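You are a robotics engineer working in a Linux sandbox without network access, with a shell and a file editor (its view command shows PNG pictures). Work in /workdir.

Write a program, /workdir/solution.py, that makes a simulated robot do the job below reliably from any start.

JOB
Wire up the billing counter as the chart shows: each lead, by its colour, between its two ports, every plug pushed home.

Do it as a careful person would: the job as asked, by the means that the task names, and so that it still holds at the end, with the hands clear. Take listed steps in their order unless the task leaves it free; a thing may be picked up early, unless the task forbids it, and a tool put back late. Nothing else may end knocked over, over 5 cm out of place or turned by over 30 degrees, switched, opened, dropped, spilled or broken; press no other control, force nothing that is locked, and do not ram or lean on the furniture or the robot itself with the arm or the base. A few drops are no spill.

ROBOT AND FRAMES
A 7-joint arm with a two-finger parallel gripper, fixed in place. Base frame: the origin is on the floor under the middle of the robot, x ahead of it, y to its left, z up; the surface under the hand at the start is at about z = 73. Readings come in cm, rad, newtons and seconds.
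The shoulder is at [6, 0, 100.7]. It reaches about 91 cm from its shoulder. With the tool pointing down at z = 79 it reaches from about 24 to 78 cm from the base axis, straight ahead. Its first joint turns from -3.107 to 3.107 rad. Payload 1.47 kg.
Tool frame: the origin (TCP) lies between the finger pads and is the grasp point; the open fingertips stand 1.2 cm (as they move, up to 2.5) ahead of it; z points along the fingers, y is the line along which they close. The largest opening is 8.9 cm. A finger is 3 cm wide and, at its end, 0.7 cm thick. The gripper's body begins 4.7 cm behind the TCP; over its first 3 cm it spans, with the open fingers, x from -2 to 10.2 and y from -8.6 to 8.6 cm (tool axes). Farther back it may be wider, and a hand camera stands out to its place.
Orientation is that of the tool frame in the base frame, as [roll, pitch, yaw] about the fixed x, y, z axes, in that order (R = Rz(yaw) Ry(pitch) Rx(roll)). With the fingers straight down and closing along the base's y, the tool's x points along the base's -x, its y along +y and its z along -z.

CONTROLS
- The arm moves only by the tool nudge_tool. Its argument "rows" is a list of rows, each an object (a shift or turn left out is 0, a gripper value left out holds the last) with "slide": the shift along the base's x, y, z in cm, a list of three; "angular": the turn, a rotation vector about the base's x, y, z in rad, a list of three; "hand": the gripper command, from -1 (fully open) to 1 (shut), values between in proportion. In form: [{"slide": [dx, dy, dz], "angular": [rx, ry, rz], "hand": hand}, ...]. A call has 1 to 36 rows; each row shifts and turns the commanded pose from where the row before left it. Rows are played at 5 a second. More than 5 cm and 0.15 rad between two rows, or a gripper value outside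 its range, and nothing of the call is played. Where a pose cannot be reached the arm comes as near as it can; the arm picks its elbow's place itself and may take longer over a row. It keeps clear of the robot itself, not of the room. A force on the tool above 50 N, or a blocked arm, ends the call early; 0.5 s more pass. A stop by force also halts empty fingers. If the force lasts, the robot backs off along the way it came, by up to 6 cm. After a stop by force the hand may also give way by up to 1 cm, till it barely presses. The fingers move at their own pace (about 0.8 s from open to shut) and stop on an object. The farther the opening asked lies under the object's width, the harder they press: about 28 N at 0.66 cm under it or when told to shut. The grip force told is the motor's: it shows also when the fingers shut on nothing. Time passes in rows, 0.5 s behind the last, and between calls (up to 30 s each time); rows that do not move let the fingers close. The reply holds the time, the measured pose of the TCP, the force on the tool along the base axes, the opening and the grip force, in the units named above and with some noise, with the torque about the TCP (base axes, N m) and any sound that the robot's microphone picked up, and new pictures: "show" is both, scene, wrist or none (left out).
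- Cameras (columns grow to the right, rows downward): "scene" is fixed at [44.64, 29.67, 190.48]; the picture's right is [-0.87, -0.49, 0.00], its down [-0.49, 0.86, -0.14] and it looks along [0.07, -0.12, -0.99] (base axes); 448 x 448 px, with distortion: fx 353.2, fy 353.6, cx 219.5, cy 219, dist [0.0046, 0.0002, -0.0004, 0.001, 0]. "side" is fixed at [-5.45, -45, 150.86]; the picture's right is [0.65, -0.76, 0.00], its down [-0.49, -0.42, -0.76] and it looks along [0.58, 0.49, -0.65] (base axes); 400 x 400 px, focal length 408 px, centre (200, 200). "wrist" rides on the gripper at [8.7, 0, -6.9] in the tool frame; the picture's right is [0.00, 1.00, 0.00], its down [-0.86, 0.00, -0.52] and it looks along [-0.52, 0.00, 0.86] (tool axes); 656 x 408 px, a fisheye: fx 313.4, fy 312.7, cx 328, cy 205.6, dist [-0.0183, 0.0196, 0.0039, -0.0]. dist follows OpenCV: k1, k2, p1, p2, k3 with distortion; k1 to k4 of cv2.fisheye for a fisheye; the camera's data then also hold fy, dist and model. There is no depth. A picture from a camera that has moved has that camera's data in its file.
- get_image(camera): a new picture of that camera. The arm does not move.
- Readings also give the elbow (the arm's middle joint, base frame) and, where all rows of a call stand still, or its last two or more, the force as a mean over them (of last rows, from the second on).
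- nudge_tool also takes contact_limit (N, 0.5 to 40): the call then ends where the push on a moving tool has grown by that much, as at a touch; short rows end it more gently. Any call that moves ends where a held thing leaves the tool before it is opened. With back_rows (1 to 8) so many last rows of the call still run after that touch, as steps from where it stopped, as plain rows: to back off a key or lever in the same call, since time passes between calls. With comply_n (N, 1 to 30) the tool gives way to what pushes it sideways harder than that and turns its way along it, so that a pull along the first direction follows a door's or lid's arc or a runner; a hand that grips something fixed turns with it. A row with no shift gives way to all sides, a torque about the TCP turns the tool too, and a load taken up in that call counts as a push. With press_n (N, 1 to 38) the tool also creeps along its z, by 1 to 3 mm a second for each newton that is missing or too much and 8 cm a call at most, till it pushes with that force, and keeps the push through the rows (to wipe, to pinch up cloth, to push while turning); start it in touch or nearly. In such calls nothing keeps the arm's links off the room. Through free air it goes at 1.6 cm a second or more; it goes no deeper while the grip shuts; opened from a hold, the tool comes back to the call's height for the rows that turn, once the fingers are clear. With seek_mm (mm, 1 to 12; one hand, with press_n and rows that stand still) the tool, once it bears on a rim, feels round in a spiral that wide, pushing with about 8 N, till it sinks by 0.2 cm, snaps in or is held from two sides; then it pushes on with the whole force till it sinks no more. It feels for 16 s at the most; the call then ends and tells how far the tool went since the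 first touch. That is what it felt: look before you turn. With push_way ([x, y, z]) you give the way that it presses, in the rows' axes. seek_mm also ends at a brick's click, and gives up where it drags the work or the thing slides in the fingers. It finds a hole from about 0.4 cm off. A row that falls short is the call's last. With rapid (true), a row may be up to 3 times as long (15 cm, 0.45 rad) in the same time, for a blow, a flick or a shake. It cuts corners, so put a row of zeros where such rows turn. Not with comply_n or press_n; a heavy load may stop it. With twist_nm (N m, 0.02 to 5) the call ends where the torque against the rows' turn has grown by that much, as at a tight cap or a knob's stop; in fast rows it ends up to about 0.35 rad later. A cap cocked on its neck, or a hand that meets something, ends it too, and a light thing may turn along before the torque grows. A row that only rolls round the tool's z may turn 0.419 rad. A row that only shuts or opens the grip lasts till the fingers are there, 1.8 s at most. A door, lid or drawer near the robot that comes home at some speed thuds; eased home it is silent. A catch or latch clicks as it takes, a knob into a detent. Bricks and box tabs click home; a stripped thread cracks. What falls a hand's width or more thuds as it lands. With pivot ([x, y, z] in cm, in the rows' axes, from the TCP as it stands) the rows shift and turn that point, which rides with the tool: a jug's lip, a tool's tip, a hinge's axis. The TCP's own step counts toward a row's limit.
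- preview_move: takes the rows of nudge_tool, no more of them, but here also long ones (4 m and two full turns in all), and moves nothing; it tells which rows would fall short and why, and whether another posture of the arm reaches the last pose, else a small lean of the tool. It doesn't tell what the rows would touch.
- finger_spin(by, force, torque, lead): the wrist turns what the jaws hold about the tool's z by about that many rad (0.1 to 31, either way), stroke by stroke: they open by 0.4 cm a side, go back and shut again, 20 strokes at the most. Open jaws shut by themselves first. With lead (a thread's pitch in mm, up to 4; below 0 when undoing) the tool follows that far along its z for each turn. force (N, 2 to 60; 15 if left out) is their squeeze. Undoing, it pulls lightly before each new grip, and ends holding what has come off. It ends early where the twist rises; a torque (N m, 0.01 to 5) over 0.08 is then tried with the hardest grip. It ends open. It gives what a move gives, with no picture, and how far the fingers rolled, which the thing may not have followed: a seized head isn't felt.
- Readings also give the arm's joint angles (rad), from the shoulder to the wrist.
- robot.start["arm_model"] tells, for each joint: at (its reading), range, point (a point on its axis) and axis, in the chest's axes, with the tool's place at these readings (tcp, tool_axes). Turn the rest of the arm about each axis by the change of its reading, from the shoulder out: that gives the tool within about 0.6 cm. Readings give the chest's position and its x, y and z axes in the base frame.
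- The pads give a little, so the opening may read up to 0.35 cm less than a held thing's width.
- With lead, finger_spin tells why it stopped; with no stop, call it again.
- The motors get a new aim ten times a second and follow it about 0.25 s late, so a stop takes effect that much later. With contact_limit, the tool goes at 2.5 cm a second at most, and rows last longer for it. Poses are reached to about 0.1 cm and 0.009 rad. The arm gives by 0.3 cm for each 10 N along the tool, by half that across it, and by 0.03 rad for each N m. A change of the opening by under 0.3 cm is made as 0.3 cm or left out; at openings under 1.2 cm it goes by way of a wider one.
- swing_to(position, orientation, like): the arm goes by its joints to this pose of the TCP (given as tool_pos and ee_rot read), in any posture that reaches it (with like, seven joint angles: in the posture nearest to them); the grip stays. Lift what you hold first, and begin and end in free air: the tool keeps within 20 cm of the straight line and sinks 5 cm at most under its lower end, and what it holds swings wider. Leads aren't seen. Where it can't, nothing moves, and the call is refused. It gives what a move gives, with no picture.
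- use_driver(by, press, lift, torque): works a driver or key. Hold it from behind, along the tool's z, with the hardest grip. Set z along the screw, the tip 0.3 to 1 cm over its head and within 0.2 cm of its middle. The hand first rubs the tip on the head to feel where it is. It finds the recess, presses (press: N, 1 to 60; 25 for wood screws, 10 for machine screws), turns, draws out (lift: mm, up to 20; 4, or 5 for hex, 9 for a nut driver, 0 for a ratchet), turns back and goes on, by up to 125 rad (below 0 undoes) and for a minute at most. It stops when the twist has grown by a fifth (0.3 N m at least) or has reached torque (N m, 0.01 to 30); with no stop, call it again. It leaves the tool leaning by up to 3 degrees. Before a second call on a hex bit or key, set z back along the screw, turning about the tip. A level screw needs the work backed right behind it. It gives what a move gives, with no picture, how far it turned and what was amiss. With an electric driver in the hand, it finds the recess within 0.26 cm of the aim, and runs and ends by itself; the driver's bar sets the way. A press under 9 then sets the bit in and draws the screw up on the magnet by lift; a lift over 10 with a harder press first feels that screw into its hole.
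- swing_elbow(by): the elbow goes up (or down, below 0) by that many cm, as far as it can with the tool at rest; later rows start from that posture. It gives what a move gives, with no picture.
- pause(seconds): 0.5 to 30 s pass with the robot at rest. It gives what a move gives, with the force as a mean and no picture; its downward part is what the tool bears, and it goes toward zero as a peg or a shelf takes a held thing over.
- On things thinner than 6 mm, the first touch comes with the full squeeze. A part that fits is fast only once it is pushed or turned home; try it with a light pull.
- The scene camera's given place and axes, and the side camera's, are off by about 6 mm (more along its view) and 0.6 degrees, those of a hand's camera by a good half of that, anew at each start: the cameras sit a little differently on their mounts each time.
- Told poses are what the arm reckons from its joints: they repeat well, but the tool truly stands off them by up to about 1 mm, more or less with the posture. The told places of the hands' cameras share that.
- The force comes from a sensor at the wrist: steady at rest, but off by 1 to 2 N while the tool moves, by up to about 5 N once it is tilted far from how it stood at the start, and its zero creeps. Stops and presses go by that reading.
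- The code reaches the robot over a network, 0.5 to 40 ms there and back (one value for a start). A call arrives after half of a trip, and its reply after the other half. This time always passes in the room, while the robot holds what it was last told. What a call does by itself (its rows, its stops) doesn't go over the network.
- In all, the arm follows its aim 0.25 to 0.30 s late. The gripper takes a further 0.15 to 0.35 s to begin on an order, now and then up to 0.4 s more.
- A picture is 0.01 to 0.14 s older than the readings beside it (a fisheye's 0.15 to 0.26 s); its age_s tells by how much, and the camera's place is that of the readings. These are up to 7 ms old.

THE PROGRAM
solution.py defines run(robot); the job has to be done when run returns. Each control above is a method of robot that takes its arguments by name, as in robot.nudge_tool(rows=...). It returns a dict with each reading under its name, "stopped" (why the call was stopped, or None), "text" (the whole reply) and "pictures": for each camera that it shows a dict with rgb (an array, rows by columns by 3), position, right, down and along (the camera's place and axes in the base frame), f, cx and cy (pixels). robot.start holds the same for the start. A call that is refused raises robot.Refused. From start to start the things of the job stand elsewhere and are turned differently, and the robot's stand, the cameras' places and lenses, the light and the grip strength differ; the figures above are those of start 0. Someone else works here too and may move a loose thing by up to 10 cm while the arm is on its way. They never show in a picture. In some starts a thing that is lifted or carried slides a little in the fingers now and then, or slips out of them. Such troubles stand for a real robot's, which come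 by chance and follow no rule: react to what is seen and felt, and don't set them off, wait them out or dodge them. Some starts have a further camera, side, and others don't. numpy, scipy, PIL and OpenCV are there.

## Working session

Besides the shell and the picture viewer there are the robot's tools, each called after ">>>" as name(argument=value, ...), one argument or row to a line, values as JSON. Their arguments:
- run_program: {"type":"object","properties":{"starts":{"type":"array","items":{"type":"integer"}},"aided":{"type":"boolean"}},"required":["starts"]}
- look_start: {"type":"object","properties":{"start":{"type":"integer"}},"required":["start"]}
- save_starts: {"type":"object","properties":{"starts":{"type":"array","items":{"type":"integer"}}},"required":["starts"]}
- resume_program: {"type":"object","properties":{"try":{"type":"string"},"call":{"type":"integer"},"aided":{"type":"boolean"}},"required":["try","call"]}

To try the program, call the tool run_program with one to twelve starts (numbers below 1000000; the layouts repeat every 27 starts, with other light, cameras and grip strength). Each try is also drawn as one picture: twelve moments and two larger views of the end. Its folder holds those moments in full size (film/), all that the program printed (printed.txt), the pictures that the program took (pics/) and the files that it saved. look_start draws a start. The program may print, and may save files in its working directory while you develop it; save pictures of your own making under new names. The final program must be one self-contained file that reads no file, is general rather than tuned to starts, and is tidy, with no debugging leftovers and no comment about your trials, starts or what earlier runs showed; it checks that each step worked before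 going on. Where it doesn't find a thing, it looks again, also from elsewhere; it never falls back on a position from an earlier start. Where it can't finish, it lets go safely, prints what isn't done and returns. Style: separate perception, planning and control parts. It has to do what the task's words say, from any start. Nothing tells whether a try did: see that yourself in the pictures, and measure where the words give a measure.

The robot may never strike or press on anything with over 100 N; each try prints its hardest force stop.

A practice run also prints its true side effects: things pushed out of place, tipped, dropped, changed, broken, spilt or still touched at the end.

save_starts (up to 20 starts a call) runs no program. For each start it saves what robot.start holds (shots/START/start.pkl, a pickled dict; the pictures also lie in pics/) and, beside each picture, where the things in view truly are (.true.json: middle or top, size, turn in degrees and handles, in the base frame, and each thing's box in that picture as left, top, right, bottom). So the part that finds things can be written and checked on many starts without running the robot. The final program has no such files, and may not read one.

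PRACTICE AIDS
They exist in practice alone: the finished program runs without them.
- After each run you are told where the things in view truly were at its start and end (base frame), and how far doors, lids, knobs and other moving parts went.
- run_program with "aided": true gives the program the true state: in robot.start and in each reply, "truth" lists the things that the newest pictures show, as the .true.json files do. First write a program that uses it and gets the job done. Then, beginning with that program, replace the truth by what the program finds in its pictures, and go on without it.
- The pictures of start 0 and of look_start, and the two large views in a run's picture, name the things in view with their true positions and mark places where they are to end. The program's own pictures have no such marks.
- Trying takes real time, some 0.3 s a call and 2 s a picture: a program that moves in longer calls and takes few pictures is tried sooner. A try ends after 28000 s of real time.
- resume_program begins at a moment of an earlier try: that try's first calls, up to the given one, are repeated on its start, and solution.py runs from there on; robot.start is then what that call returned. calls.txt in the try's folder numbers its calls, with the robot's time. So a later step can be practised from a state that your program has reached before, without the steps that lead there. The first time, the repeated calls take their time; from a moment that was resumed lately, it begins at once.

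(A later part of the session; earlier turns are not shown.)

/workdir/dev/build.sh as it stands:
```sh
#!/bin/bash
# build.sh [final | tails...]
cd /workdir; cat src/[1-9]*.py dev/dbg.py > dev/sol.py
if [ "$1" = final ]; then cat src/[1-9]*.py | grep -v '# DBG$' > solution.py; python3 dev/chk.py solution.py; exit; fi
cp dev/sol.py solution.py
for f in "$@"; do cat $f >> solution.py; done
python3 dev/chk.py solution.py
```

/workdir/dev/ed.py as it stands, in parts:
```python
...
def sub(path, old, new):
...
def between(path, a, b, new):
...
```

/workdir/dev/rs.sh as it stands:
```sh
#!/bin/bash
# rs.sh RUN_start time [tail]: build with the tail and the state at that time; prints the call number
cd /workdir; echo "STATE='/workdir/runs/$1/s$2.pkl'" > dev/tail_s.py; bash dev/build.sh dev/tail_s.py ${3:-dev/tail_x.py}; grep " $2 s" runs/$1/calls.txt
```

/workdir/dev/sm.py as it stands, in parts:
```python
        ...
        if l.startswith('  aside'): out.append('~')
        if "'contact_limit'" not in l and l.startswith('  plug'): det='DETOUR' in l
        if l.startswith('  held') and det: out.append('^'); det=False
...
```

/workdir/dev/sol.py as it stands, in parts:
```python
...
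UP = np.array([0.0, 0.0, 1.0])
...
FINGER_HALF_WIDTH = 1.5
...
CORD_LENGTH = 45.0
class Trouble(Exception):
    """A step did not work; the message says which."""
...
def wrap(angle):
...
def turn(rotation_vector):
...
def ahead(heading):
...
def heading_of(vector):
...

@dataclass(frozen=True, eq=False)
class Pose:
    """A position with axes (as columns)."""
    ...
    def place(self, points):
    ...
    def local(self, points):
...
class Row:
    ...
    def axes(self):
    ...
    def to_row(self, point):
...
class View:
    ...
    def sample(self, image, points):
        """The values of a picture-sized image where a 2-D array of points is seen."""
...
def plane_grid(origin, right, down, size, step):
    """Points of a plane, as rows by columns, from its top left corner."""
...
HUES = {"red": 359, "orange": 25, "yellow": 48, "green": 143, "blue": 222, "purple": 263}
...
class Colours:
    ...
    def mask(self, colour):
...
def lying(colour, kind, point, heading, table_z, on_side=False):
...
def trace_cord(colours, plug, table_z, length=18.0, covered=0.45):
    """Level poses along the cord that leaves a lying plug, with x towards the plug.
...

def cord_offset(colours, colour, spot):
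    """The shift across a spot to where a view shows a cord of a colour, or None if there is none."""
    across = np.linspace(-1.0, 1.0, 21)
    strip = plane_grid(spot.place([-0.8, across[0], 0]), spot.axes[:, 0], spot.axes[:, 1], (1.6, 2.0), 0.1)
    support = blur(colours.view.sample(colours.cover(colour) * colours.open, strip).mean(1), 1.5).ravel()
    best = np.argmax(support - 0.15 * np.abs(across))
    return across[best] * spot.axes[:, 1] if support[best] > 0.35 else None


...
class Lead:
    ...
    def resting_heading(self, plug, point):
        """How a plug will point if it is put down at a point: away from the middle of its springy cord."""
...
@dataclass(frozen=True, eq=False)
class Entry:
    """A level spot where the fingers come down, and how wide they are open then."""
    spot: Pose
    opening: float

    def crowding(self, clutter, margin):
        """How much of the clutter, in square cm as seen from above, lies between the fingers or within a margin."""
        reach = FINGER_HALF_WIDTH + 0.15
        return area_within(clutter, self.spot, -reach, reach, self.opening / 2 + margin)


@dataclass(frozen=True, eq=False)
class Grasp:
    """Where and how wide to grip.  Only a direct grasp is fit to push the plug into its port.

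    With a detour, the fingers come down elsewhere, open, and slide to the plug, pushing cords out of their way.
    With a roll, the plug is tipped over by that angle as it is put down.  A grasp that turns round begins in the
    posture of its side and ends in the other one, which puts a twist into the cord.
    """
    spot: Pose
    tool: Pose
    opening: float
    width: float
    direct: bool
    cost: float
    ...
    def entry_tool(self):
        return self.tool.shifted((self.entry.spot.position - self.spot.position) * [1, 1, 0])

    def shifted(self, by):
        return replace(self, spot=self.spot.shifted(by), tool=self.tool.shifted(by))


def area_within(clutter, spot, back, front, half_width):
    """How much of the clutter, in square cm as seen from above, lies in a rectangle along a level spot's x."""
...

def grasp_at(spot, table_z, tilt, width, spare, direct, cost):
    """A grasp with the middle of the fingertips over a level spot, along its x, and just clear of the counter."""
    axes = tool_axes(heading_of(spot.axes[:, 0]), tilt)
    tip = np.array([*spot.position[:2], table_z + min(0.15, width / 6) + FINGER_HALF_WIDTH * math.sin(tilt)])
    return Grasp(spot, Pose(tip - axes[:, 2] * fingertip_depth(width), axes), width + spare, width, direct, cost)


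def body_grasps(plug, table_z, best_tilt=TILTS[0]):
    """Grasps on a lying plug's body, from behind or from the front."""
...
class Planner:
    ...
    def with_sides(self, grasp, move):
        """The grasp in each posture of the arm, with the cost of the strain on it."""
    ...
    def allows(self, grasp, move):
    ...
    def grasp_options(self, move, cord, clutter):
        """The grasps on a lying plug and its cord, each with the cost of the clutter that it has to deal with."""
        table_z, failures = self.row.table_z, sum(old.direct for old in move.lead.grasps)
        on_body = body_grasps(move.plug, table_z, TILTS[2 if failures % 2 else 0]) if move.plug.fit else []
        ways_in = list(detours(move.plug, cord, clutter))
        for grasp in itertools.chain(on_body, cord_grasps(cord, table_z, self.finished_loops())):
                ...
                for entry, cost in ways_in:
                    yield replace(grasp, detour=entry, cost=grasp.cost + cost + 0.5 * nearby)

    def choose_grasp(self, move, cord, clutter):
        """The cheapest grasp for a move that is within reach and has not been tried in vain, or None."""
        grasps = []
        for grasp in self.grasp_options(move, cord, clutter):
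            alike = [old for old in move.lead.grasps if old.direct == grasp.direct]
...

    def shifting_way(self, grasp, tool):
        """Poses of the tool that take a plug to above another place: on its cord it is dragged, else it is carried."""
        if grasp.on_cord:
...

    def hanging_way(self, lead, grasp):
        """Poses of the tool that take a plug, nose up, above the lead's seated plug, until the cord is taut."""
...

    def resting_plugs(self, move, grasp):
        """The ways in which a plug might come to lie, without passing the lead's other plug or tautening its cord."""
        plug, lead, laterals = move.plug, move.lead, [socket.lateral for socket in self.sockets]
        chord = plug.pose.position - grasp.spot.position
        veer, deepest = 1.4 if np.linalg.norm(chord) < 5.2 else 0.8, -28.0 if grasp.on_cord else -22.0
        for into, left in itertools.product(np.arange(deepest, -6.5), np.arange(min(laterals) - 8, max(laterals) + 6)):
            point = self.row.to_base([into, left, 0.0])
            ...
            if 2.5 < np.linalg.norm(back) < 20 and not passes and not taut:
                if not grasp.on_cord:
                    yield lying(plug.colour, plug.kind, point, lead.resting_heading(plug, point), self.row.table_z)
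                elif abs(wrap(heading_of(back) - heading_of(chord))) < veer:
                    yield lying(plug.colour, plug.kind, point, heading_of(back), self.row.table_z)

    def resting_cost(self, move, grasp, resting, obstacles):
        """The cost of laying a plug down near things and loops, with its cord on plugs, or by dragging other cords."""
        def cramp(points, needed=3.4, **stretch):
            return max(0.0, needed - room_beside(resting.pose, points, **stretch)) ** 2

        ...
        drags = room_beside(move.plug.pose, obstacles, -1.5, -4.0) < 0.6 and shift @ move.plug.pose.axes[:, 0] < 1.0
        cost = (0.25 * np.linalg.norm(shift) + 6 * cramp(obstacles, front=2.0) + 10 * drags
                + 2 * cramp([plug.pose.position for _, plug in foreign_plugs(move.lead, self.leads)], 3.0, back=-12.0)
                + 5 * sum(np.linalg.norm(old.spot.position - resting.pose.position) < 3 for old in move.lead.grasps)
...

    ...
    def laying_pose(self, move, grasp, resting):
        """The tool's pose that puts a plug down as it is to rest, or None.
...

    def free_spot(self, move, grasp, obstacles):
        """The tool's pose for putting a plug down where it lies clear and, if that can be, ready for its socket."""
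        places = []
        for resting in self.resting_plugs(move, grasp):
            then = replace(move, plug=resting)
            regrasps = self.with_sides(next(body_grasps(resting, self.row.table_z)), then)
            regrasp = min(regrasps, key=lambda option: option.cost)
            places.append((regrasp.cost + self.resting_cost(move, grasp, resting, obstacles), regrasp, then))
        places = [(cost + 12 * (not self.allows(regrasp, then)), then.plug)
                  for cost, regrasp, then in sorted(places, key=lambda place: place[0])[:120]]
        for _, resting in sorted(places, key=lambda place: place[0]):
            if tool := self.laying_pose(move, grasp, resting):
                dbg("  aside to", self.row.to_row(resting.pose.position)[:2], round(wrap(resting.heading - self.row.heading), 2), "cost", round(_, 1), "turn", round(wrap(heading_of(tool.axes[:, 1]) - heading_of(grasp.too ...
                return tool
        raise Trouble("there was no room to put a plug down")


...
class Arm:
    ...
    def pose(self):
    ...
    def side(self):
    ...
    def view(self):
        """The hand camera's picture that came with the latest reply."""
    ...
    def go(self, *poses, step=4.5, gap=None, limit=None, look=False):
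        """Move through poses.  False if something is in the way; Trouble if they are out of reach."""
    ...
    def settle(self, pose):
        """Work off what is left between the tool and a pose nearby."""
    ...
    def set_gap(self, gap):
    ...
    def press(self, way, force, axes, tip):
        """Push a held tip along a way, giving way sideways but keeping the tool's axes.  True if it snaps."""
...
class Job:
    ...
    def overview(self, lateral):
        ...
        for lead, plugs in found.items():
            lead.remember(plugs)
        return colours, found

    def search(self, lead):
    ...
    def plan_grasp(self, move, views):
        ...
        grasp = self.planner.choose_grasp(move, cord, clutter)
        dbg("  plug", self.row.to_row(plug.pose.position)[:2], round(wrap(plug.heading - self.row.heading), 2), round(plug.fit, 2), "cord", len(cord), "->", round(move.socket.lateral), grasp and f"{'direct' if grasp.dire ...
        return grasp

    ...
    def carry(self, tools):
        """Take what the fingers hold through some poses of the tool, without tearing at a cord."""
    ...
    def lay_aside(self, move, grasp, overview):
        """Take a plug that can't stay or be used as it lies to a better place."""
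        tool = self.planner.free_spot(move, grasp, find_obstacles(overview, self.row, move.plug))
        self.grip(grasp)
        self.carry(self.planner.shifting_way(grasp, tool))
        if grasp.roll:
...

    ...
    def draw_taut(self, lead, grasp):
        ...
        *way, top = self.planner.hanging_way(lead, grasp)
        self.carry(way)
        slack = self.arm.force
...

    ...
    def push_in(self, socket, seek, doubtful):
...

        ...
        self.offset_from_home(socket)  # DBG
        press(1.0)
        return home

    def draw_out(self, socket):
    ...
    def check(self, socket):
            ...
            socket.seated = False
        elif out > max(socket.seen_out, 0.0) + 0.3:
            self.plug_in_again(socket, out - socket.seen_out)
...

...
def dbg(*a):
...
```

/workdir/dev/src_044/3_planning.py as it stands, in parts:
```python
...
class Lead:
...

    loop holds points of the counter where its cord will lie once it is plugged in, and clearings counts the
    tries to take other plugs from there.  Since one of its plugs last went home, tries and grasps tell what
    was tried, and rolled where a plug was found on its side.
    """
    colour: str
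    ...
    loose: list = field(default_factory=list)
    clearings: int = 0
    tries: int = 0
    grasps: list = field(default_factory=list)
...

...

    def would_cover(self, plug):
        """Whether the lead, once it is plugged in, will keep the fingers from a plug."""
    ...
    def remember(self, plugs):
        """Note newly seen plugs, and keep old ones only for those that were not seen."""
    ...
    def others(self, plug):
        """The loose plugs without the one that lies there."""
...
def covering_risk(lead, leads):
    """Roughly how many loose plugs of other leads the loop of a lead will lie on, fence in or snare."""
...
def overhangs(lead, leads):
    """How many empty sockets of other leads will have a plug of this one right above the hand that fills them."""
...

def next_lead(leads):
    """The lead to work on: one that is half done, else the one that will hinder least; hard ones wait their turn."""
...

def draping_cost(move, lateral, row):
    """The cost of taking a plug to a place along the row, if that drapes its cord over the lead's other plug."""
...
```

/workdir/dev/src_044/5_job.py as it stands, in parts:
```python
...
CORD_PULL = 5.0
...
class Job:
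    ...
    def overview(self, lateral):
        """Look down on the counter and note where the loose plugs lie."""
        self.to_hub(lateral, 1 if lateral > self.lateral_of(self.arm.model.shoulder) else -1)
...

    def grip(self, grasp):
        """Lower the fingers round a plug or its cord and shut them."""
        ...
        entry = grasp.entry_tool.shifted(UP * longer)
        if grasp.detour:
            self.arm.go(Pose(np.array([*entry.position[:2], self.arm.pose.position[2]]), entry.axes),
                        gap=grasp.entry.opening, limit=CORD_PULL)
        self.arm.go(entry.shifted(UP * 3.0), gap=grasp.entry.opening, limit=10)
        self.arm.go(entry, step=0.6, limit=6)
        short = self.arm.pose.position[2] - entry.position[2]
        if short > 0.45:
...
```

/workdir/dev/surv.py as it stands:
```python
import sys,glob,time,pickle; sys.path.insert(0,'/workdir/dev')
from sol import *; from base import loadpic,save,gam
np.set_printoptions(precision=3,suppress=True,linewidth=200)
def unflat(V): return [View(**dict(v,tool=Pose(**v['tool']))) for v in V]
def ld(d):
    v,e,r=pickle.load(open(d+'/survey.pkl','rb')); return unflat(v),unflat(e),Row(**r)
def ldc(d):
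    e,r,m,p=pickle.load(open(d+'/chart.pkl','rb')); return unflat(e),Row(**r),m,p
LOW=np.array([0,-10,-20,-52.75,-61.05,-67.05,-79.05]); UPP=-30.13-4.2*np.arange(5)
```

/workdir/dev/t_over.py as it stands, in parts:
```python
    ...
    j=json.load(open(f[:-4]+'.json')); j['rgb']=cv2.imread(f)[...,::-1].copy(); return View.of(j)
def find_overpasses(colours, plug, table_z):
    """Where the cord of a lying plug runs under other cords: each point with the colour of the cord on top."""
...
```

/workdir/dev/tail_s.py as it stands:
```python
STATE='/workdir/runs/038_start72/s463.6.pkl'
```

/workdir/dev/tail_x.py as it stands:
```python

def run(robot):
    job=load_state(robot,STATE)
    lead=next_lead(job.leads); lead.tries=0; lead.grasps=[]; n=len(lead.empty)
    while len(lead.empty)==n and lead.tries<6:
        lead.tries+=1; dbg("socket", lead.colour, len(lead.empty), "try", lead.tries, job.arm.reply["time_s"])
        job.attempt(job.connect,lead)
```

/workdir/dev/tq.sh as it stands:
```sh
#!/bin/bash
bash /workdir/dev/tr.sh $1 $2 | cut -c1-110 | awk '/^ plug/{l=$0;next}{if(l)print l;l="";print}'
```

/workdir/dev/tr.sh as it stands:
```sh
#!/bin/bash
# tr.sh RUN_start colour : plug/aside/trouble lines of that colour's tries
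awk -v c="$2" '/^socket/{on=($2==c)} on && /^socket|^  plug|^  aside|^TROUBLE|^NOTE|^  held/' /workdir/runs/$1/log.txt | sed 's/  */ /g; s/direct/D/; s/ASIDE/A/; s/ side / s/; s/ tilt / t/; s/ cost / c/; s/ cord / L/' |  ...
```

View /workdir/tmp/s.png

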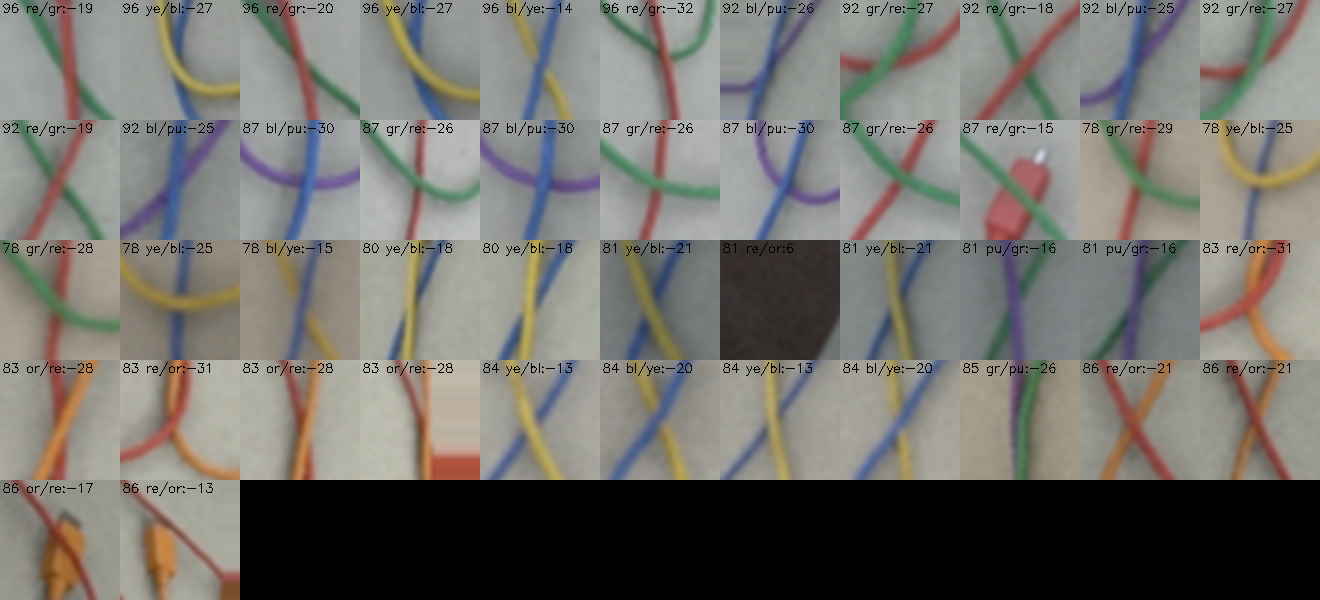

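```bash
cd /workdir/dev; cat ed.py; python3 - <<'E'
from ed import *
sub(V,'''def cord_offset(colours''','''def find_crossings(colours, plug, table_z):
    """Where the cord of a lying plug runs under other cords: each point with the colour of the cord on top."""
    masks, middle = {colour: colours.mask(colour) for colour in HUES}, np.s_[9:16, 9:16]
    for spot in trace_cord(colours, plug, table_z, CORD_LENGTH / 2):
        patch = plane_grid(spot.place([-1.2, -1.2, 0]), spot.axes[:, 0], spot.axes[:, 1], (2.4, 2.4), 0.1)
        shown = {colour: colours.view.sample(mask, patch) for colour, mask in masks.items()}
        broken = shown.pop(plug.colour)[middle].max(0).min() < 0.5
        colour = max(shown, key=lambda each: shown[each].mean())
        if broken and shown[colour][middle].mean() > 0.2 and shown[colour].mean() < 0.33:
            yield spot.position, colour


def cord_offset(colours''')
sub(P,'''    loop holds points of the counter where its cord will lie once it is plugged in, and clearings counts the
    tries to take other plugs from there.  Since one of its plugs last went home, tries and grasps tell what
    was tried, and rolled where a plug was found on its side.
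''','''    crossings tells where its cord was seen to run under others.  loop holds points of the counter where the
    cord will lie once it is plugged in, and clearings counts the tries to take other plugs from there.  Since
    one of its plugs last went home, tries and grasps tell what was tried, and rolled where a plug was found on
    its side.
''')
sub(P,'''    clearings: int = 0
''','''    crossings: list = field(default_factory=list)
    clearings: int = 0
''')
sub(P,'''    def would_cover(self, plug):''','''    def first_crossing(self, other):
        """How far from the row the lead first runs under another one."""
        home = self.sockets[0].home.pose
        return min((-home.local(point)[0] for point, colour in self.crossings if colour == other.colour),
                   default=math.inf)

    def would_cover(self, plug):''')
between(P,'def next_lead(leads):','def draping_cost(','''def overlays(lead, leads):
    """How many loose leads lie on top of this one where they first cross, so that its plugs would wind them up."""
    return sum(lead.first_crossing(other) < other.first_crossing(lead) for other in leads if not other.anchors)


def next_lead(leads):
    """The lead to work on: one that is half done, else the one that will hinder least; hard ones wait their turn."""
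    return min((lead for lead in leads if lead.empty), default=None, key=lambda lead: (
        lead.tries * len(lead.empty) // 6, len(lead.empty),
        covering_risk(lead, leads) + overhangs(lead, leads) + 3 * overlays(lead, leads)))


''')
sub(J,'''            lead.remember(plugs)
''','''            lead.remember(plugs)
            lead.crossings += [each for plug in plugs for each in find_crossings(colours, plug, self.row.table_z)]
''')
sub(J,'''        press(1.0)
        return home
''','''        return press(1.0) or home
''')
sub(J,'max(socket.seen_out, 0.0) + 0.3:','max(socket.seen_out, 0.0) + 0.2:')
E
cd ..; sed -i '/^def find_overpasses/,/yield spot.position, colour/d; s/find_overpasses/find_crossings/' dev/t_over.py; bash dev/build.sh; cd dev; python3 t_over.py 044_start{96,92,87} 042_start{78,80,81,83,84,85,86}; grep -n 'def next_lead' -B3 -A8 ../src/3_planning.py | head -30
```

```text
G,V,P,C,J=('/workdir/src/'+n for n in ('1_geometry.py','2_perception.py','3_planning.py','4_control.py','5_job.py'))
def sub(path, old, new):
    s=open(path).read(); assert s.count(old)==1,(path,old[:50],s.count(old)); open(path,'w').write(s.replace(old,new))
def between(path, a, b, new):
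    s=open(path).read(); i=s.index(a); j=s.index(b,i) if b else len(s); open(path,'w').write(s[:i]+new+s[j:])
unused ['load_state']
044_start96 041 re/gr:-19
044_start96 044 ye/bl:-27 re/gr:-20
044_start96 046 ye/bl:-27 bl/ye:-14 re/gr:-32
044_start92 038 gr/re:-27 re/gr:-18
044_start92 041 gr/re:-27 re/gr:-19
044_start92 043 bl/pu:-25
044_start87 035 bl/pu:-30 gr/re:-26
044_start87 038 bl/pu:-30 gr/re:-26
044_start87 041 bl/pu:-30 gr/re:-26
042_start78 037 gr/re:-29
042_start78 040 ye/bl:-25 gr/re:-28
042_start78 043 ye/bl:-25 bl/ye:-15
042_start80 039 ye/bl:-18
042_start80 042 ye/bl:-18
042_start81 037 ye/bl:-21 re/or:5
042_start81 040 ye/bl:-28 pu/gr:-16
042_start81 043 pu/gr:-16
042_start83 038 re/or:-31 or/re:-28
042_start83 041 re/or:-31
042_start84 103 ye/bl:-13 bl/ye:-20
042_start84 105 ye/bl:-13 bl/ye:-20
042_start85 044 gr/pu:-26
042_start86 037 re/or:-21
042_start86 040 re/or:-21
042_start86 043 re/or:-13
294-    return sum(lead.first_crossing(other) < other.first_crossing(lead) for other in leads if not other.anchors)
295-
296-
297:def next_lead(leads):
298-    """The lead to work on: one that is half done, else the one that will hinder least; hard ones wait their turn."""
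299-    return min((lead for lead in leads if lead.empty), default=None, key=lambda lead: (
300-        lead.tries * len(lead.empty) // 6, len(lead.empty),
301-        covering_risk(lead, leads) + overhangs(lead, leads) + 3 * overlays(lead, leads)))
302-
303-
304-def draping_cost(move, lateral, row):
305-    """The cost of taking a plug to a place along the row, if that drapes its cord over the lead's other plug."""
```

```bash
cd /workdir/dev; python3 - <<'E'
from ed import *
sub(V,'''        if broken and shown[colour][middle].mean() > 0.2 and shown[colour].mean() < 0.33:
''','''        thin = shown[colour][middle].mean() > 0.2 and shown[colour].mean() < 0.4
        if broken and thin and colours.view.sample(colours.open, patch).min() > 0.99:
''')
E
cd ..; bash dev/build.sh; cd dev; python3 t_over.py 044_start{96,92,87} 042_start{78,80,81,83,84,85,86} | tr '\n' ';' | sed 's/04._start//g'
```

```text
unused ['load_state']
96 041 re/gr:-19;96 044 ye/bl:-27 re/gr:-20;96 046 ye/bl:-27 bl/ye:-14;92 038 re/gr:-18;92 041 bl/pu:-25 gr/re:-27 re/gr:-19;92 043 bl/pu:-25;87 035 bl/pu:-30 gr/re:-26;87 038 bl/pu:-30 gr/re:-26;87 041 bl/pu:-30 gr/re:-26 re/gr:-15;78 037 gr/re:-29;78 040 ye/bl:-25 gr/re:-28;78 043 ye/bl:-25 bl/ye:-15;80 039 ye/bl:-18;80 042 ye/bl:-18;81 037 ye/bl:-21 re/or:6;81 040 ye/bl:-21 pu/gr:-16;81 043 pu/gr:-16;83 038 re/or:-31 or/re:-28;83 041 re/or:-31 or/re:-28;84 103 ye/bl:-13 bl/ye:-20;84 105 ye/bl:-13 bl/ye:-20;85 044 gr/pu:-26;86 037 re/or:-21;86 040 re/or:-21;86 043 re/or:-13;
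```

```bash
cd /workdir/dev; python3 - <<'E'
from ed import *
between(V,'def find_crossings(','def cord_offset(','''def find_crossings(colours, plug, plugs, table_z):
    """Where the cord of a plug runs under other cords, away from any plugs: each point with the colour on top."""
    masks, middle = {colour: colours.mask(colour) for colour in HUES}, np.s_[9:16, 9:16]
    for spot in trace_cord(colours, plug, table_z, CORD_LENGTH / 2):
        patch = plane_grid(spot.place([-1.2, -1.2, 0]), spot.axes[:, 0], spot.axes[:, 1], (2.4, 2.4), 0.1)
        shown = {colour: colours.view.sample(mask, patch) for colour, mask in masks.items()}
        broken = shown.pop(plug.colour)[middle].max(0).min() < 0.5
        colour = max(shown, key=lambda each: shown[each].mean())
        if (broken and shown[colour][middle].mean() > 0.2 and shown[colour].mean() < 0.4
                and colours.view.sample(colours.open, patch).min() > 0.99
                and all(np.linalg.norm(spot.position - other.pose.position) > 2.5 for other in plugs)):
            yield spot.position, colour


''')
sub(J,'''        """Look down on the counter and note where the loose plugs lie."""''','''        """Look down on the counter and note where the loose plugs lie and where their cords cross."""''')
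sub(J,'''            lead.crossings += [each for plug in plugs for each in find_crossings(colours, plug, self.row.table_z)]
''','''            for plug in plugs:
                lead.crossings += find_crossings(colours, plug, sum(found.values(), []), self.row.table_z)
''')

# side entries
between(P,'''class Entry:''','''@dataclass(frozen=True, eq=False)
class Grasp:''','''class Entry:
    """A level spot where the fingers come down, how wide they are open then, and how high above it they stop."""
    spot: Pose
    opening: float
    height: float = 0.0

    def crowding(self, clutter, margin):
        """How much of the clutter, in square cm as seen from above, lies between the fingers or within a margin."""
        reach = FINGER_HALF_WIDTH + 0.15
        return area_within(clutter, self.spot, -reach, reach, self.opening / 2 + margin)


''')
sub(P,'''    With a detour, the fingers come down elsewhere, open, and slide to the plug, pushing cords out of their way.
''','''    With a detour, the fingers come down elsewhere and slide to the plug, pushing cords out of their way.
''')
sub(P,'''        return self.tool.shifted((self.entry.spot.position - self.spot.position) * [1, 1, 0])

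    def shifted(self, by):
        return replace(self, spot=self.spot.shifted(by), tool=self.tool.shifted(by))
''','''        return self.tool.shifted((self.entry.spot.position - self.spot.position) * [1, 1, 0] + UP * self.entry.height)

    def shifted(self, by):
        return replace(self, spot=self.spot.shifted(by), tool=self.tool.shifted(by))
''')
sub(P,'''def grasp_at(spot''','''def side_detours(grasp, height, clutter, table_z):
    """Free entries beside a grasp, from which shut fingers slide over it under hanging cords, with their costs."""
    high, low = clutter[clutter[:, 2] > table_z + height], clutter[clutter[:, 2] < table_z + height + 0.6]
    cost = 5 + 9 * (grasp.entry.crowding(low, 0.35) > 0.15) + 2 * grasp.entry.crowding(low, 0.9)
    for side in (1, -1):
        for across in (0.0, 1.2, 1.9, 2.6, 3.4):
            entry = Entry(grasp.spot.shifted(side * across * grasp.spot.axes[:, 1]), 0.0, height)
            if entry.crowding(high, 0.8) < 0.15:
                yield entry, cost + 0.5 * across
                break


def grasp_at(spot''')
sub(P,'''                    yield replace(grasp, detour=entry, cost=grasp.cost + cost + 0.5 * nearby)
''','''                    yield replace(grasp, detour=entry, cost=grasp.cost + cost + 0.5 * nearby)
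            if crowded:
                height = 0.7 if grasp.on_cord else move.plug.kind.height + 0.2
                for entry, cost in side_detours(grasp, height, clutter, table_z):
                    yield replace(grasp, detour=entry, cost=grasp.cost + cost)
''')
sub(J,'''        if grasp.detour:
            self.arm.set_gap(grasp.opening)
            if not self.arm.go(tool.shifted(UP * 0.05), step=0.5, limit=CORD_PULL):
                raise Trouble("the fingers could not slide to the plug")
        self.arm.settle(tool)
''','''        if grasp.detour:
            self.slide_in(grasp, tool)
        self.arm.settle(tool)
''')
sub(J,'''    def grip(self, grasp):''','''    def slide_in(self, grasp, tool):
        """Take the fingers from a detour's entry to the pose of the grip, and open them on the way."""
        over = not grasp.entry.height or self.arm.go(tool.shifted(UP * grasp.entry.height), step=0.5, limit=CORD_PULL)
        self.arm.set_gap(grasp.opening)
        if not (over and self.arm.go(tool.shifted(UP * 0.05), step=0.5, limit=CORD_PULL)):
            raise Trouble("the fingers could not slide to the plug")

    def grip(self, grasp):''')
E
grep -n 'CLUTTER_STEP =' ../src/*.py; grep -n "DETOUR" ../src/5_job.py | cut -c1-60
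```

```text
../src/2_perception.py:335:CLUTTER_STEP = 0.22
173:        dbg("  plug", self.row.to_row(plug.pose.position
```

```bash
cd /workdir/dev; python3 - <<'E'
from ed import *
between(P,'    def shifting_way(','    def hanging_way(','''    def shifting_way(self, plug, grasp, tool, dragged):
        """Poses of the tool that drag a plug to another place, or draw it back from the row and carry it there.

        A plug that droops from its cord is carried higher, and trails as it comes down.
        """
        if dragged:
            return [grasp.tool.shifted(UP), tool.shifted(UP)]
        height = 13.0 if grasp.on_cord else 10.0 if np.linalg.norm(tool.position - grasp.tool.position) > 7.0 else 3.0
        back = np.clip(self.row.to_row(plug.pose.position)[0] + 8.0, 1.5, 5.0)
        drawn = grasp.tool.shifted(-back * ahead(self.row.heading))
        beyond = 1.2 * grasp.on_cord * np.cross(tool.axes[:, 1], UP)
        return [drawn.shifted(UP * 2.0), drawn.shifted(UP * height),
                tool.shifted(UP * height + 2 * beyond), tool.shifted(UP * 3.0 + beyond)]

''')
sub(P,'''        """The ways in which a plug might come to lie, without passing the lead's other plug or tautening its cord."""
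''','''        """The ways in which a plug might come to lie, without passing the lead's other plug or tautening its cord.

        Each comes with whether the plug is dragged there by its cord, rather than carried.
        """
''')
sub(P,'''                if not grasp.on_cord:
                    yield lying(plug.colour, plug.kind, point, lead.resting_heading(plug, point), self.row.table_z)
                elif abs(wrap(heading_of(back) - heading_of(chord))) < veer:
                    yield lying(plug.colour, plug.kind, point, heading_of(back), self.row.table_z)
''','''                place = partial(lying, plug.colour, plug.kind, point, table_z=self.row.table_z)
                if np.linalg.norm(chord) < 8.5 and into > -22.5:
                    yield place(lead.resting_heading(plug, point)), False
                if grasp.on_cord and abs(wrap(heading_of(back) - heading_of(chord))) < veer:
                    yield place(heading_of(back)), True
''')
between(P,'    def free_spot(','        raise Trouble("there was no room','''    def free_spot(self, move, grasp, obstacles):
        """The tool's pose and way for putting a plug where it lies clear and, if that can be, ready for its socket."""
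        places = []
        for resting, dragged in self.resting_plugs(move, grasp):
            then = replace(move, plug=resting)
            regrasps = self.with_sides(next(body_grasps(resting, self.row.table_z)), then)
            regrasp = min(regrasps, key=lambda option: option.cost)
            cost = regrasp.cost + self.resting_cost(move, grasp, resting, obstacles) - 4 * dragged
            places.append((cost, regrasp, then, dragged))
        places = [(cost + 12 * (not self.allows(regrasp, then)), then.plug, dragged)
                  for cost, regrasp, then, dragged in sorted(places, key=lambda place: place[0])[:120]]
        for _, resting, dragged in sorted(places, key=lambda place: place[0]):
            if tool := self.laying_pose(move, grasp, resting):
                dbg("  aside to", self.row.to_row(resting.pose.position)[:2], round(wrap(resting.heading - self.row.heading), 2), "cost", round(_, 1), "turn", round(wrap(heading_of(tool.axes[:, 1]) - heading_of(grasp.tool.axes[:, 1])), 2), "DRAG" * dragged)  # DBG
                return tool, self.shifting_way(move.plug, grasp, tool, dragged)
''')
sub(J,'''        tool = self.planner.free_spot(move''','''        tool, way = self.planner.free_spot(move''')
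sub(J,'''self.carry(self.planner.shifting_way(grasp, tool))''','''self.carry(way)''')
sub(J,'''(f" DETOUR{plug.pose.local(grasp.entry.spot.position)[0]:.1f}" if grasp.detour else "")''','''(f" DETOUR{plug.pose.local(grasp.entry.spot.position)[0]:.1f}" if grasp.detour else "") + (f" SIDE{grasp.spot.local(grasp.entry.spot.position)[1]:.1f}" if grasp.entry.height else "")''')
E
cd ..; sed -i 's/| cut -c1-110/| cut -c1-125/' dev/tr.sh dev/tq.sh; bash dev/rs.sh 044_start96 1077.6; awk 'length>120 && !/# DBG$/' src/*.py
```

```text
416 1077.6 s nudge_tool
```

>>> resume_program(
  try="044_start96",
  call=416,
)

```text
start 96: the program ran to its end; ended at 1439 s after 115 calls; force stops 0; side effects: none; picture: runs/045_start96/film.png
truly, at the start (base frame, cm): yellow lead middle [13.3, 53.9, 73.4]; yellow plug middle [15.4, 67.9, 73.7], turned -26.0 degrees; yellow plug middle [22.2, 65.3, 73.7], turned -23.0 degrees; blue lead middle [15.2, 49.9, 73.4]; blue plug middle [24.5, 60.5, 73.7], turned -51.0 degrees; blue plug middle [28.4, 54.6, 73.6], turned -56.0 degrees; purple lead middle [32.2, 31.6, 73.3]; purple plug middle [33.6, 45.6, 73.6], turned -20.0 degrees; purple plug middle [40.4, 43.1, 73.6], turned -20.0 degrees; green lead middle [41.7, 19.1, 73.3]; green plug middle [41.2, 33.2, 73.7], turned -18.0 degrees; green plug middle [48.3, 31.8, 73.7], turned -13.0 degrees; red lead middle [41.9, 12.1, 73.4]; red plug middle [49.0, 24.2, 73.7], turned -37.0 degrees; red plug middle [53.9, 19.4, 73.7], turned -47.0 degrees; orange lead middle [54.3, -5.0, 73.3]
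truly, at the end (base frame, cm): yellow lead middle [25.8, 50.1, 76.5]; yellow plug middle [25.2, 66.9, 77.0], turned -43.0 degrees; yellow plug middle [42.4, 49.8, 83.4], turned -45.0 degrees; blue lead middle [27.2, 48.6, 75.6]; blue plug middle [23.7, 54.8, 73.9], turned 131.0 degrees; blue plug middle [39.3, 52.6, 83.3], turned -45.0 degrees; purple lead middle [30.8, 43.8, 76.6]; purple plug middle [32.1, 59.7, 77.0], turned -44.0 degrees; purple plug middle [45.2, 46.6, 83.3], turned -45.0 degrees; green lead middle [48.3, 24.9, 74.5]; green plug middle [55.4, 36.7, 77.0], turned -45.0 degrees; green plug middle [61.2, 30.9, 77.0], turned -46.0 degrees; red lead middle [55.1, 22.7, 76.8]; red plug middle [51.2, 40.7, 83.4], turned -45.0 degrees; red plug middle [73.8, 18.0, 77.0], turned -46.0 degrees; orange lead middle [48.1, 27.2, 76.9]
Setback: the fingers closed on more than the plug.
```

```bash
cd /workdir; bash dev/tr.sh 045_start96 blue; python3 dev/seq.py 045_start96 4 0.5
```

```text
socket blue 1 try 1 1077.6
 plug [-4.92 18.64] 1.02 0.89 L35 -> 40 A c16.5 at -7.4 w0.4 o1.6 s-1 t0.20 k 1
 plug [-4.98 18.7 ] 1.03 0.91 L35 -> 40 A c16.5 at -7.4 w0.4 o1.6 s-1 t0.20 k 2
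 aside to [-7. 23.5] 0.89 c5.6 turn -0.02 
socket blue 1 try 2 1135.0
 plug [-3.2 18.25] 0.58 0.85 L36 -> 40 A c12.3 at -5.5 w0.4 o1.6 s-1 t0.20 k 3
 plug [-3.12 18.34] 0.56 0.91 L36 -> 40 A c16.2 at -6.5 w0.4 o1.6 s-1 t0.20 k 4
 aside to [-7. 23.5] 0.74 c14.0 turn 0.22 
socket blue 1 try 3 1202.2
 plug [-7.08 23.05] 1.24 0.82 L36 -> 40 A c8.1 at 0.0 w2.2 o3.1 s-1 t0.25 k 5
 plug [-7.37 23.2 ] 1.31 0.65 L36 -> 40 A c8.0 at -0.6 w2.2 o3.1 s-1 t0.25 k 6
 aside to [-11. 22.5] 1.33 c27.3 turn -0.33 
socket blue 1 try 4 1256.7
 plug [-10.08 22.33] 1.68 0.84 L36 -> 40 D c7.8 at -0.6 w2.2 o3.8 s-1 t0.25 ROUND k 7
 plug [-10.6 22.77] 1.79 0.65 L36 -> 40 D c7.8 at -0.6 w2.2 o3.8 s-1 t0.25 ROUND k 8
NOTE rolled 2.4
TROUBLE the fingers closed on more than the plug
socket blue 1 try 5 1303.0
 plug [-9.62 22.62] 1.76 0.83 L36 -> 40 A c8.8 at -0.4 w2.2 o3.8 s-1 t0.43 k 9
 plug [-10.38 23.39] 1.86 0.66 L36 -> 40 A c9.1 at 0.0 w2.2 o3.8 s-1 t0.25 k 10
 aside to [-13. 5.5] 2.62 c31.8 turn 0.0 
socket blue 1 try 6 1371.5
 plug [-12.7 4.12] 2.67 0.65 L3 -> 40 A c12.5 at 1.8 w2.2 o3.8 s-1 t0.00 k 11
 plug [-12.54 4.06] 2.74 0.77 L2 -> 40 A c14.8 at 1.7 w2.2 o3.1 s-1 t0.00 k 12
 aside to [-11. 21.5] 2.79 c46.7 turn -0.3 
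[469, 472, 476, 493, 497, 514, 518, 534, 540, 549, 555, 571, 577]
```

```bash
cd /workdir; python3 dev/seq.py 045_start96 4 0.5 472,476,493,497,514,518,534,540,549,555,571,577
```

```text
(no output)
```

View /workdir/tmp/s.png

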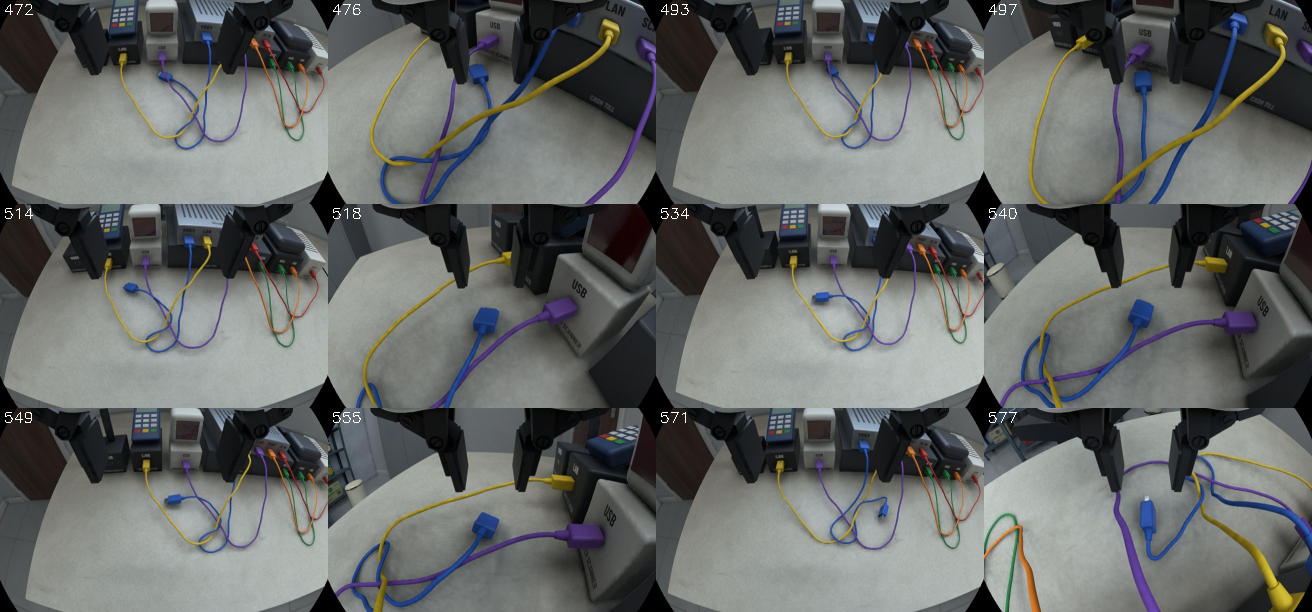

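```bash
cd /workdir/dev; python3 - <<'E'
from ed import *
sub(P,'''        cost = (0.25 * np.linalg.norm(shift) + 6 * cramp(obstacles, front=2.0) + 10 * drags
''','''        before, after = (abs(move.socket.home.pose.local(each.pose.position)[1]) for each in (move.plug, resting))
        cost = (0.25 * np.linalg.norm(shift) + 6 * cramp(obstacles, front=2.0) + 10 * drags
                + 0.8 * max(0.0, after - before) * len(move.lead.anchors)
''')
sub(P,'''        """The cost of laying a plug down near things and loops, with its cord on plugs, or by dragging other cords."""
''','''        """The cost of laying a plug down: far off, near things and loops, with its cord on plugs, or dragging cords."""
''')
E
cd ..; bash dev/rs.sh 044_start96 1122.7; awk 'length>120 && !/# DBG$/' src/*.py
```

```text
433 1122.7 s nudge_tool
```

>>> resume_program(
  try="044_start96",
  call=433,
)

```text
start 96: the program ran to its end; ended at 1462 s after 101 calls; force stops 0; side effects: none; picture: runs/046_start96/film.png
truly, at the start (base frame, cm): yellow lead middle [13.3, 53.9, 73.4]; yellow plug middle [15.4, 67.9, 73.7], turned -26.0 degrees; yellow plug middle [22.2, 65.3, 73.7], turned -23.0 degrees; blue lead middle [15.2, 49.9, 73.4]; blue plug middle [24.5, 60.5, 73.7], turned -51.0 degrees; blue plug middle [28.4, 54.6, 73.6], turned -56.0 degrees; purple lead middle [32.2, 31.6, 73.3]; purple plug middle [33.6, 45.6, 73.6], turned -20.0 degrees; purple plug middle [40.4, 43.1, 73.6], turned -20.0 degrees; green lead middle [41.7, 19.1, 73.3]; green plug middle [41.2, 33.2, 73.7], turned -18.0 degrees; green plug middle [48.3, 31.8, 73.7], turned -13.0 degrees; red lead middle [41.9, 12.1, 73.4]; red plug middle [49.0, 24.2, 73.7], turned -37.0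 degrees; red plug middle [53.9, 19.4, 73.7], turned -47.0 degrees; orange lead middle [54.3, -5.0, 73.3]
truly, at the end (base frame, cm): yellow lead middle [26.2, 55.9, 78.7]; yellow plug middle [25.2, 66.9, 77.0], turned -45.0 degrees; yellow plug middle [42.3, 49.7, 83.4], turned -47.0 degrees; blue lead middle [22.4, 62.4, 76.3]; blue plug middle [17.9, 73.8, 77.1], turned -46.0 degrees; blue plug middle [30.2, 56.6, 74.1], turned -165.0 degrees; purple lead middle [29.5, 52.2, 80.2]; purple plug middle [32.1, 59.7, 76.9], turned -46.0 degrees; purple plug middle [45.2, 46.6, 83.4], turned -46.0 degrees; green lead middle [48.3, 24.9, 74.5]; green plug middle [55.4, 36.7, 77.0], turned -45.0 degrees; green plug middle [61.2, 30.9, 77.0], turned -46.0 degrees; red lead middle [55.1, 22.7, 76.8]; red plug middle [51.2, 40.7, 83.4], turned -45.0 degrees; red plug middle [73.8, 18.0, 77.0], turned -46.0 degrees; orange lead middle [48.1, 27.2, 76.9]
Setback: the fingers could not slide to the plug.
Setback: a pose was out of the arm's reach.
```

```bash
cd /workdir; bash dev/tr.sh 046_start96 blue; python3 dev/seq.py 046_start96 4 0.5
```

```text
socket blue 1 try 1 1122.7
 plug [-4.03 10.98] 0.71 0.85 L36 -> 40 A c31.0 at -9.9 w0.4 o1.6 s1 t0.00 DETOUR-9.9 SIDE0.0 k 1
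 plug [-4. 11.01] 0.71 0.98 L36 -> 40 A c15.9 at -5.5 w0.4 o1.6 s-1 t0.20 k 2
 plug [-4.03 11.1 ] 0.7 0.8 L36 -> 40 A c18.9 at -10.6 w0.4 o1.6 s1 t0.00 DETOUR-10.6 SIDE0.0 k 3
 plug [-4. 11.05] 0.72 0.93 L36 -> 40 A c18.9 at -10.6 w0.4 o1.6 s1 t0.00 DETOUR-10.6 SIDE0.0 k 4
 aside to [-7. 10.5] 0.18 c15.0 turn -0.19 DRAG
TROUBLE the fingers could not slide to the plug
socket blue 1 try 2 1223.4
 plug [-4.03 10.93] 0.58 0.83 L35 -> 40 A c31.9 at -5.5 w0.4 o1.6 s-1 t0.00 DETOUR-5.5 SIDE0.0 k 5
 plug [-4.1 11.04] 0.59 0.82 L36 -> 40 A c21.2 at -4.5 w0.4 o1.6 s-1 t0.20 DETOUR-4.4 SIDE1.2 k 6
 aside to [-7. 23.5] 0.63 c5.3 turn 0.05 
TROUBLE a pose was out of the arm's reach
socket blue 1 try 3 1265.8
 plug [-4.17 10.99] 0.6 0.69 L36 -> 40 A c36.9 at -9.4 w0.4 o1.6 s1 t0.00 DETOUR-9.4 SIDE0.0 k 7
 plug [-4.21 10.9 ] 0.58 0.89 L36 -> 40 A c27.9 at -5.5 w0.4 o1.6 s-1 t0.00 k 8
 plug [-4.15 10.91] 0.56 0.84 L36 -> 40 A c24.7 at -4.5 w0.4 o1.6 s-1 t0.20 k 9
 aside to [-10. 22.5] 0.81 c11.6 turn 0.28 
socket blue 1 try 4 1359.4
 plug [-10.31 22.14] 1.23 0.84 L36 -> 40 D c7.8 at -0.6 w2.2 o3.8 s-1 t0.25 ROUND k 10
 plug [-10.44 22.26] 1.16 0.9 L36 -> 40 D c7.8 at -0.6 w2.2 o3.8 s-1 t0.25 ROUND k 11
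 held [0.03 0.2 ] drop -0.08 pitch -0.11 fit 0.71 port [0.01 0.02] 0.9 k 12
[493, 496, 502, 509, 519, 523, 534, 537, 543, 560, 564, 581, 594]
```

```bash
cd /workdir; sed "s/'contact_limit'/cl/; s/q\[[^]]*\]//; s/'push_way'[^]]*\]//; s/'pivot'[^]]*\]//; s/  */ /g" runs/046_start96/log.txt | cut -c1-150 | awk '/try 2/,/try 3/' | tail -8; sed "s/'contact_limit'/cl/; s/q\[[^]]*\]//; s/'push_way'[^]]*\]//; s/'pivot'[^]]*\]//; s/  */ /g; s/stopped in row.*asked//" runs/046_start96/log.txt | cut -c1-150 | tail -34 | head -26; grep -o "heard: [a-z]*" runs/046_start96/log.txt; python3 dev/seq.py 046_start96 4 0.5 523,543,560,564,581,594
```

```text
 play 2 {cl: 5.0} t1259.8 p[34.24 47.39 81.61] F[ 2. -0.3 0.5] g0.32 
 play 1 {cl: 10} t1261.2 p[34.6 47.74 80.24] F[6.9 2.3 8.3] g0.32 
 play 1 {cl: 10} t1262.3 p[33.59 46.98 78.66] F[ 1. -0.5 -0.2] g0.32 ['heard: pop']
TROUBLE a pose was out of the arm's reach
 play 1 {cl: 5.0} t1263.0 p[33.58 46.99 78.65] F[ 0.6 -0.4 0. ] g0.32 
 play 3 {cl: 5.0} t1264.6 p[33.57 47.05 76.1 ] F[ 0.8 -0.1 0.4] g0.32 
 play 1 {} t1265.8 p[33.55 47.04 76.08] F[ 0.6 -0.4 0.2] g1.52 
socket blue 1 try 3 1265.8
 play 2 {} t1402.8 p[24.36 54.29 75.96] F[ 0.6 -0.7 -0.3] g3.76 
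 play 1 {} t1404.2 p[24.36 54.29 75.96] F[ 0.8 -0.6 0. ] g2.24 
 play 2 {cl: 6.0} t1405.6 p[24.34 54.27 77.92] F[ 0.8 -0.5 -0.7] g2.2 
 play 5 {cl: 6.0} t1409.9 p[24.42 54.38 87.4 ] F[ 0.7 -0.8 -0.8] g2.2 
 play 5 {cl: 6.0} t1414.3 p[20.49 50.29 95.2 ] F[ 0.8 -0.6 -0.9] g2.2 
 play 7 {cl: 6.0} t1416.4 p[21.22 51.08 95.37] F[ 1.1 -0.8 -0.6] g2.24 
 play 7 {cl: 6.0} t1418.5 p[21.05 52.06 95.27] F[ 0.8 -1. -0.4] g2.24 
 play 7 {cl: 6.0} t1420.4 p[20.22 52.76 95.37] F[ 0.8 -0.9 -0.8] g2.24 
 play 7 {cl: 6.0} t1422.4 p[19.38 52.44 95.3 ] F[ 1.1 -0.6 -0.4] g2.24 
 play 7 {cl: 6.0} t1424.5 p[18.81 51.55 95.34] F[ 1. -0.5 -0.2] g2.24 
 play 12 {cl: 6.0} t1434.3 p[12.56 68.52 80.77] F[ 1.4 -1.5 -0.2] g2.24 
 play 2 {cl: 6.0} t1436.1 p[14.64 70.49 79.35] F[ 1.1 -1.4 -0.4] g2.2 
 play 4 {cl: 10, 'show': 'wrist'} t1437.5 p[14.7 70.56 79.38] F[ 0.9 -1.4 -0.2] g2.2 
 held [0.03 0.2 ] drop -0.08 pitch -0.11 fit 0.71 port [0.01 0.02] 0.9 k 12
 play 5 {cl: 8} t1439.3 p[16.3 72.34 79.42] F[ 1.1 -1.1 0. ] g2.2 
 play 2 {} t1440.2 p[16.31 72.31 79.31] F[ 1. -1.3 -0.3] g2.2 
 play 2 {} t1441.2 p[16.33 72.24 79.41] F[ 0.8 -0.8 -0.3] g2.2 
 play 8 {'press_n': 10.0, , 'comply_n': 2, } t1443.4 p[16.78 72.72 79.46] F[-4.7 -9.2 1.6] g2.2 
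 out [ 0.61 -0.04 -0.08] [-4.7 -9.2 1.6] 
 out [ 0.61 -0.04 -0.08] [-4.7 -9.2 1.6] 
 play 8 {'press_n': 20.0, , 'comply_n': 2, } t1445.5 p[16.83 72.76 79.48] F[-11.8 -15.9 0.6] g2.2 
 out [ 0.55 -0.05 -0.1 ] [-11.8 -15.9 0.6] 
 play 8 {'press_n': 26.0, , 'comply_n': 2, } t1447.7 p[16.93 72.78 79.44] F[-17.4 -23.4 1.5] g2.2 
 out [ 0.44 -0.02 -0.07] [-17.4 -23.4 1.5] 
 play 8 {'press_n': 32.0, , 'comply_n': 2, } t1450.0 p[17.22 72.92 79.21] F[-20.2 -24.9 -1.4] g2.2 ['heard: snap']
 out [-0.02 0.04 0.06] [-20.2 -24.9 -1.4] SNAP
heard: pop
heard: snap
```

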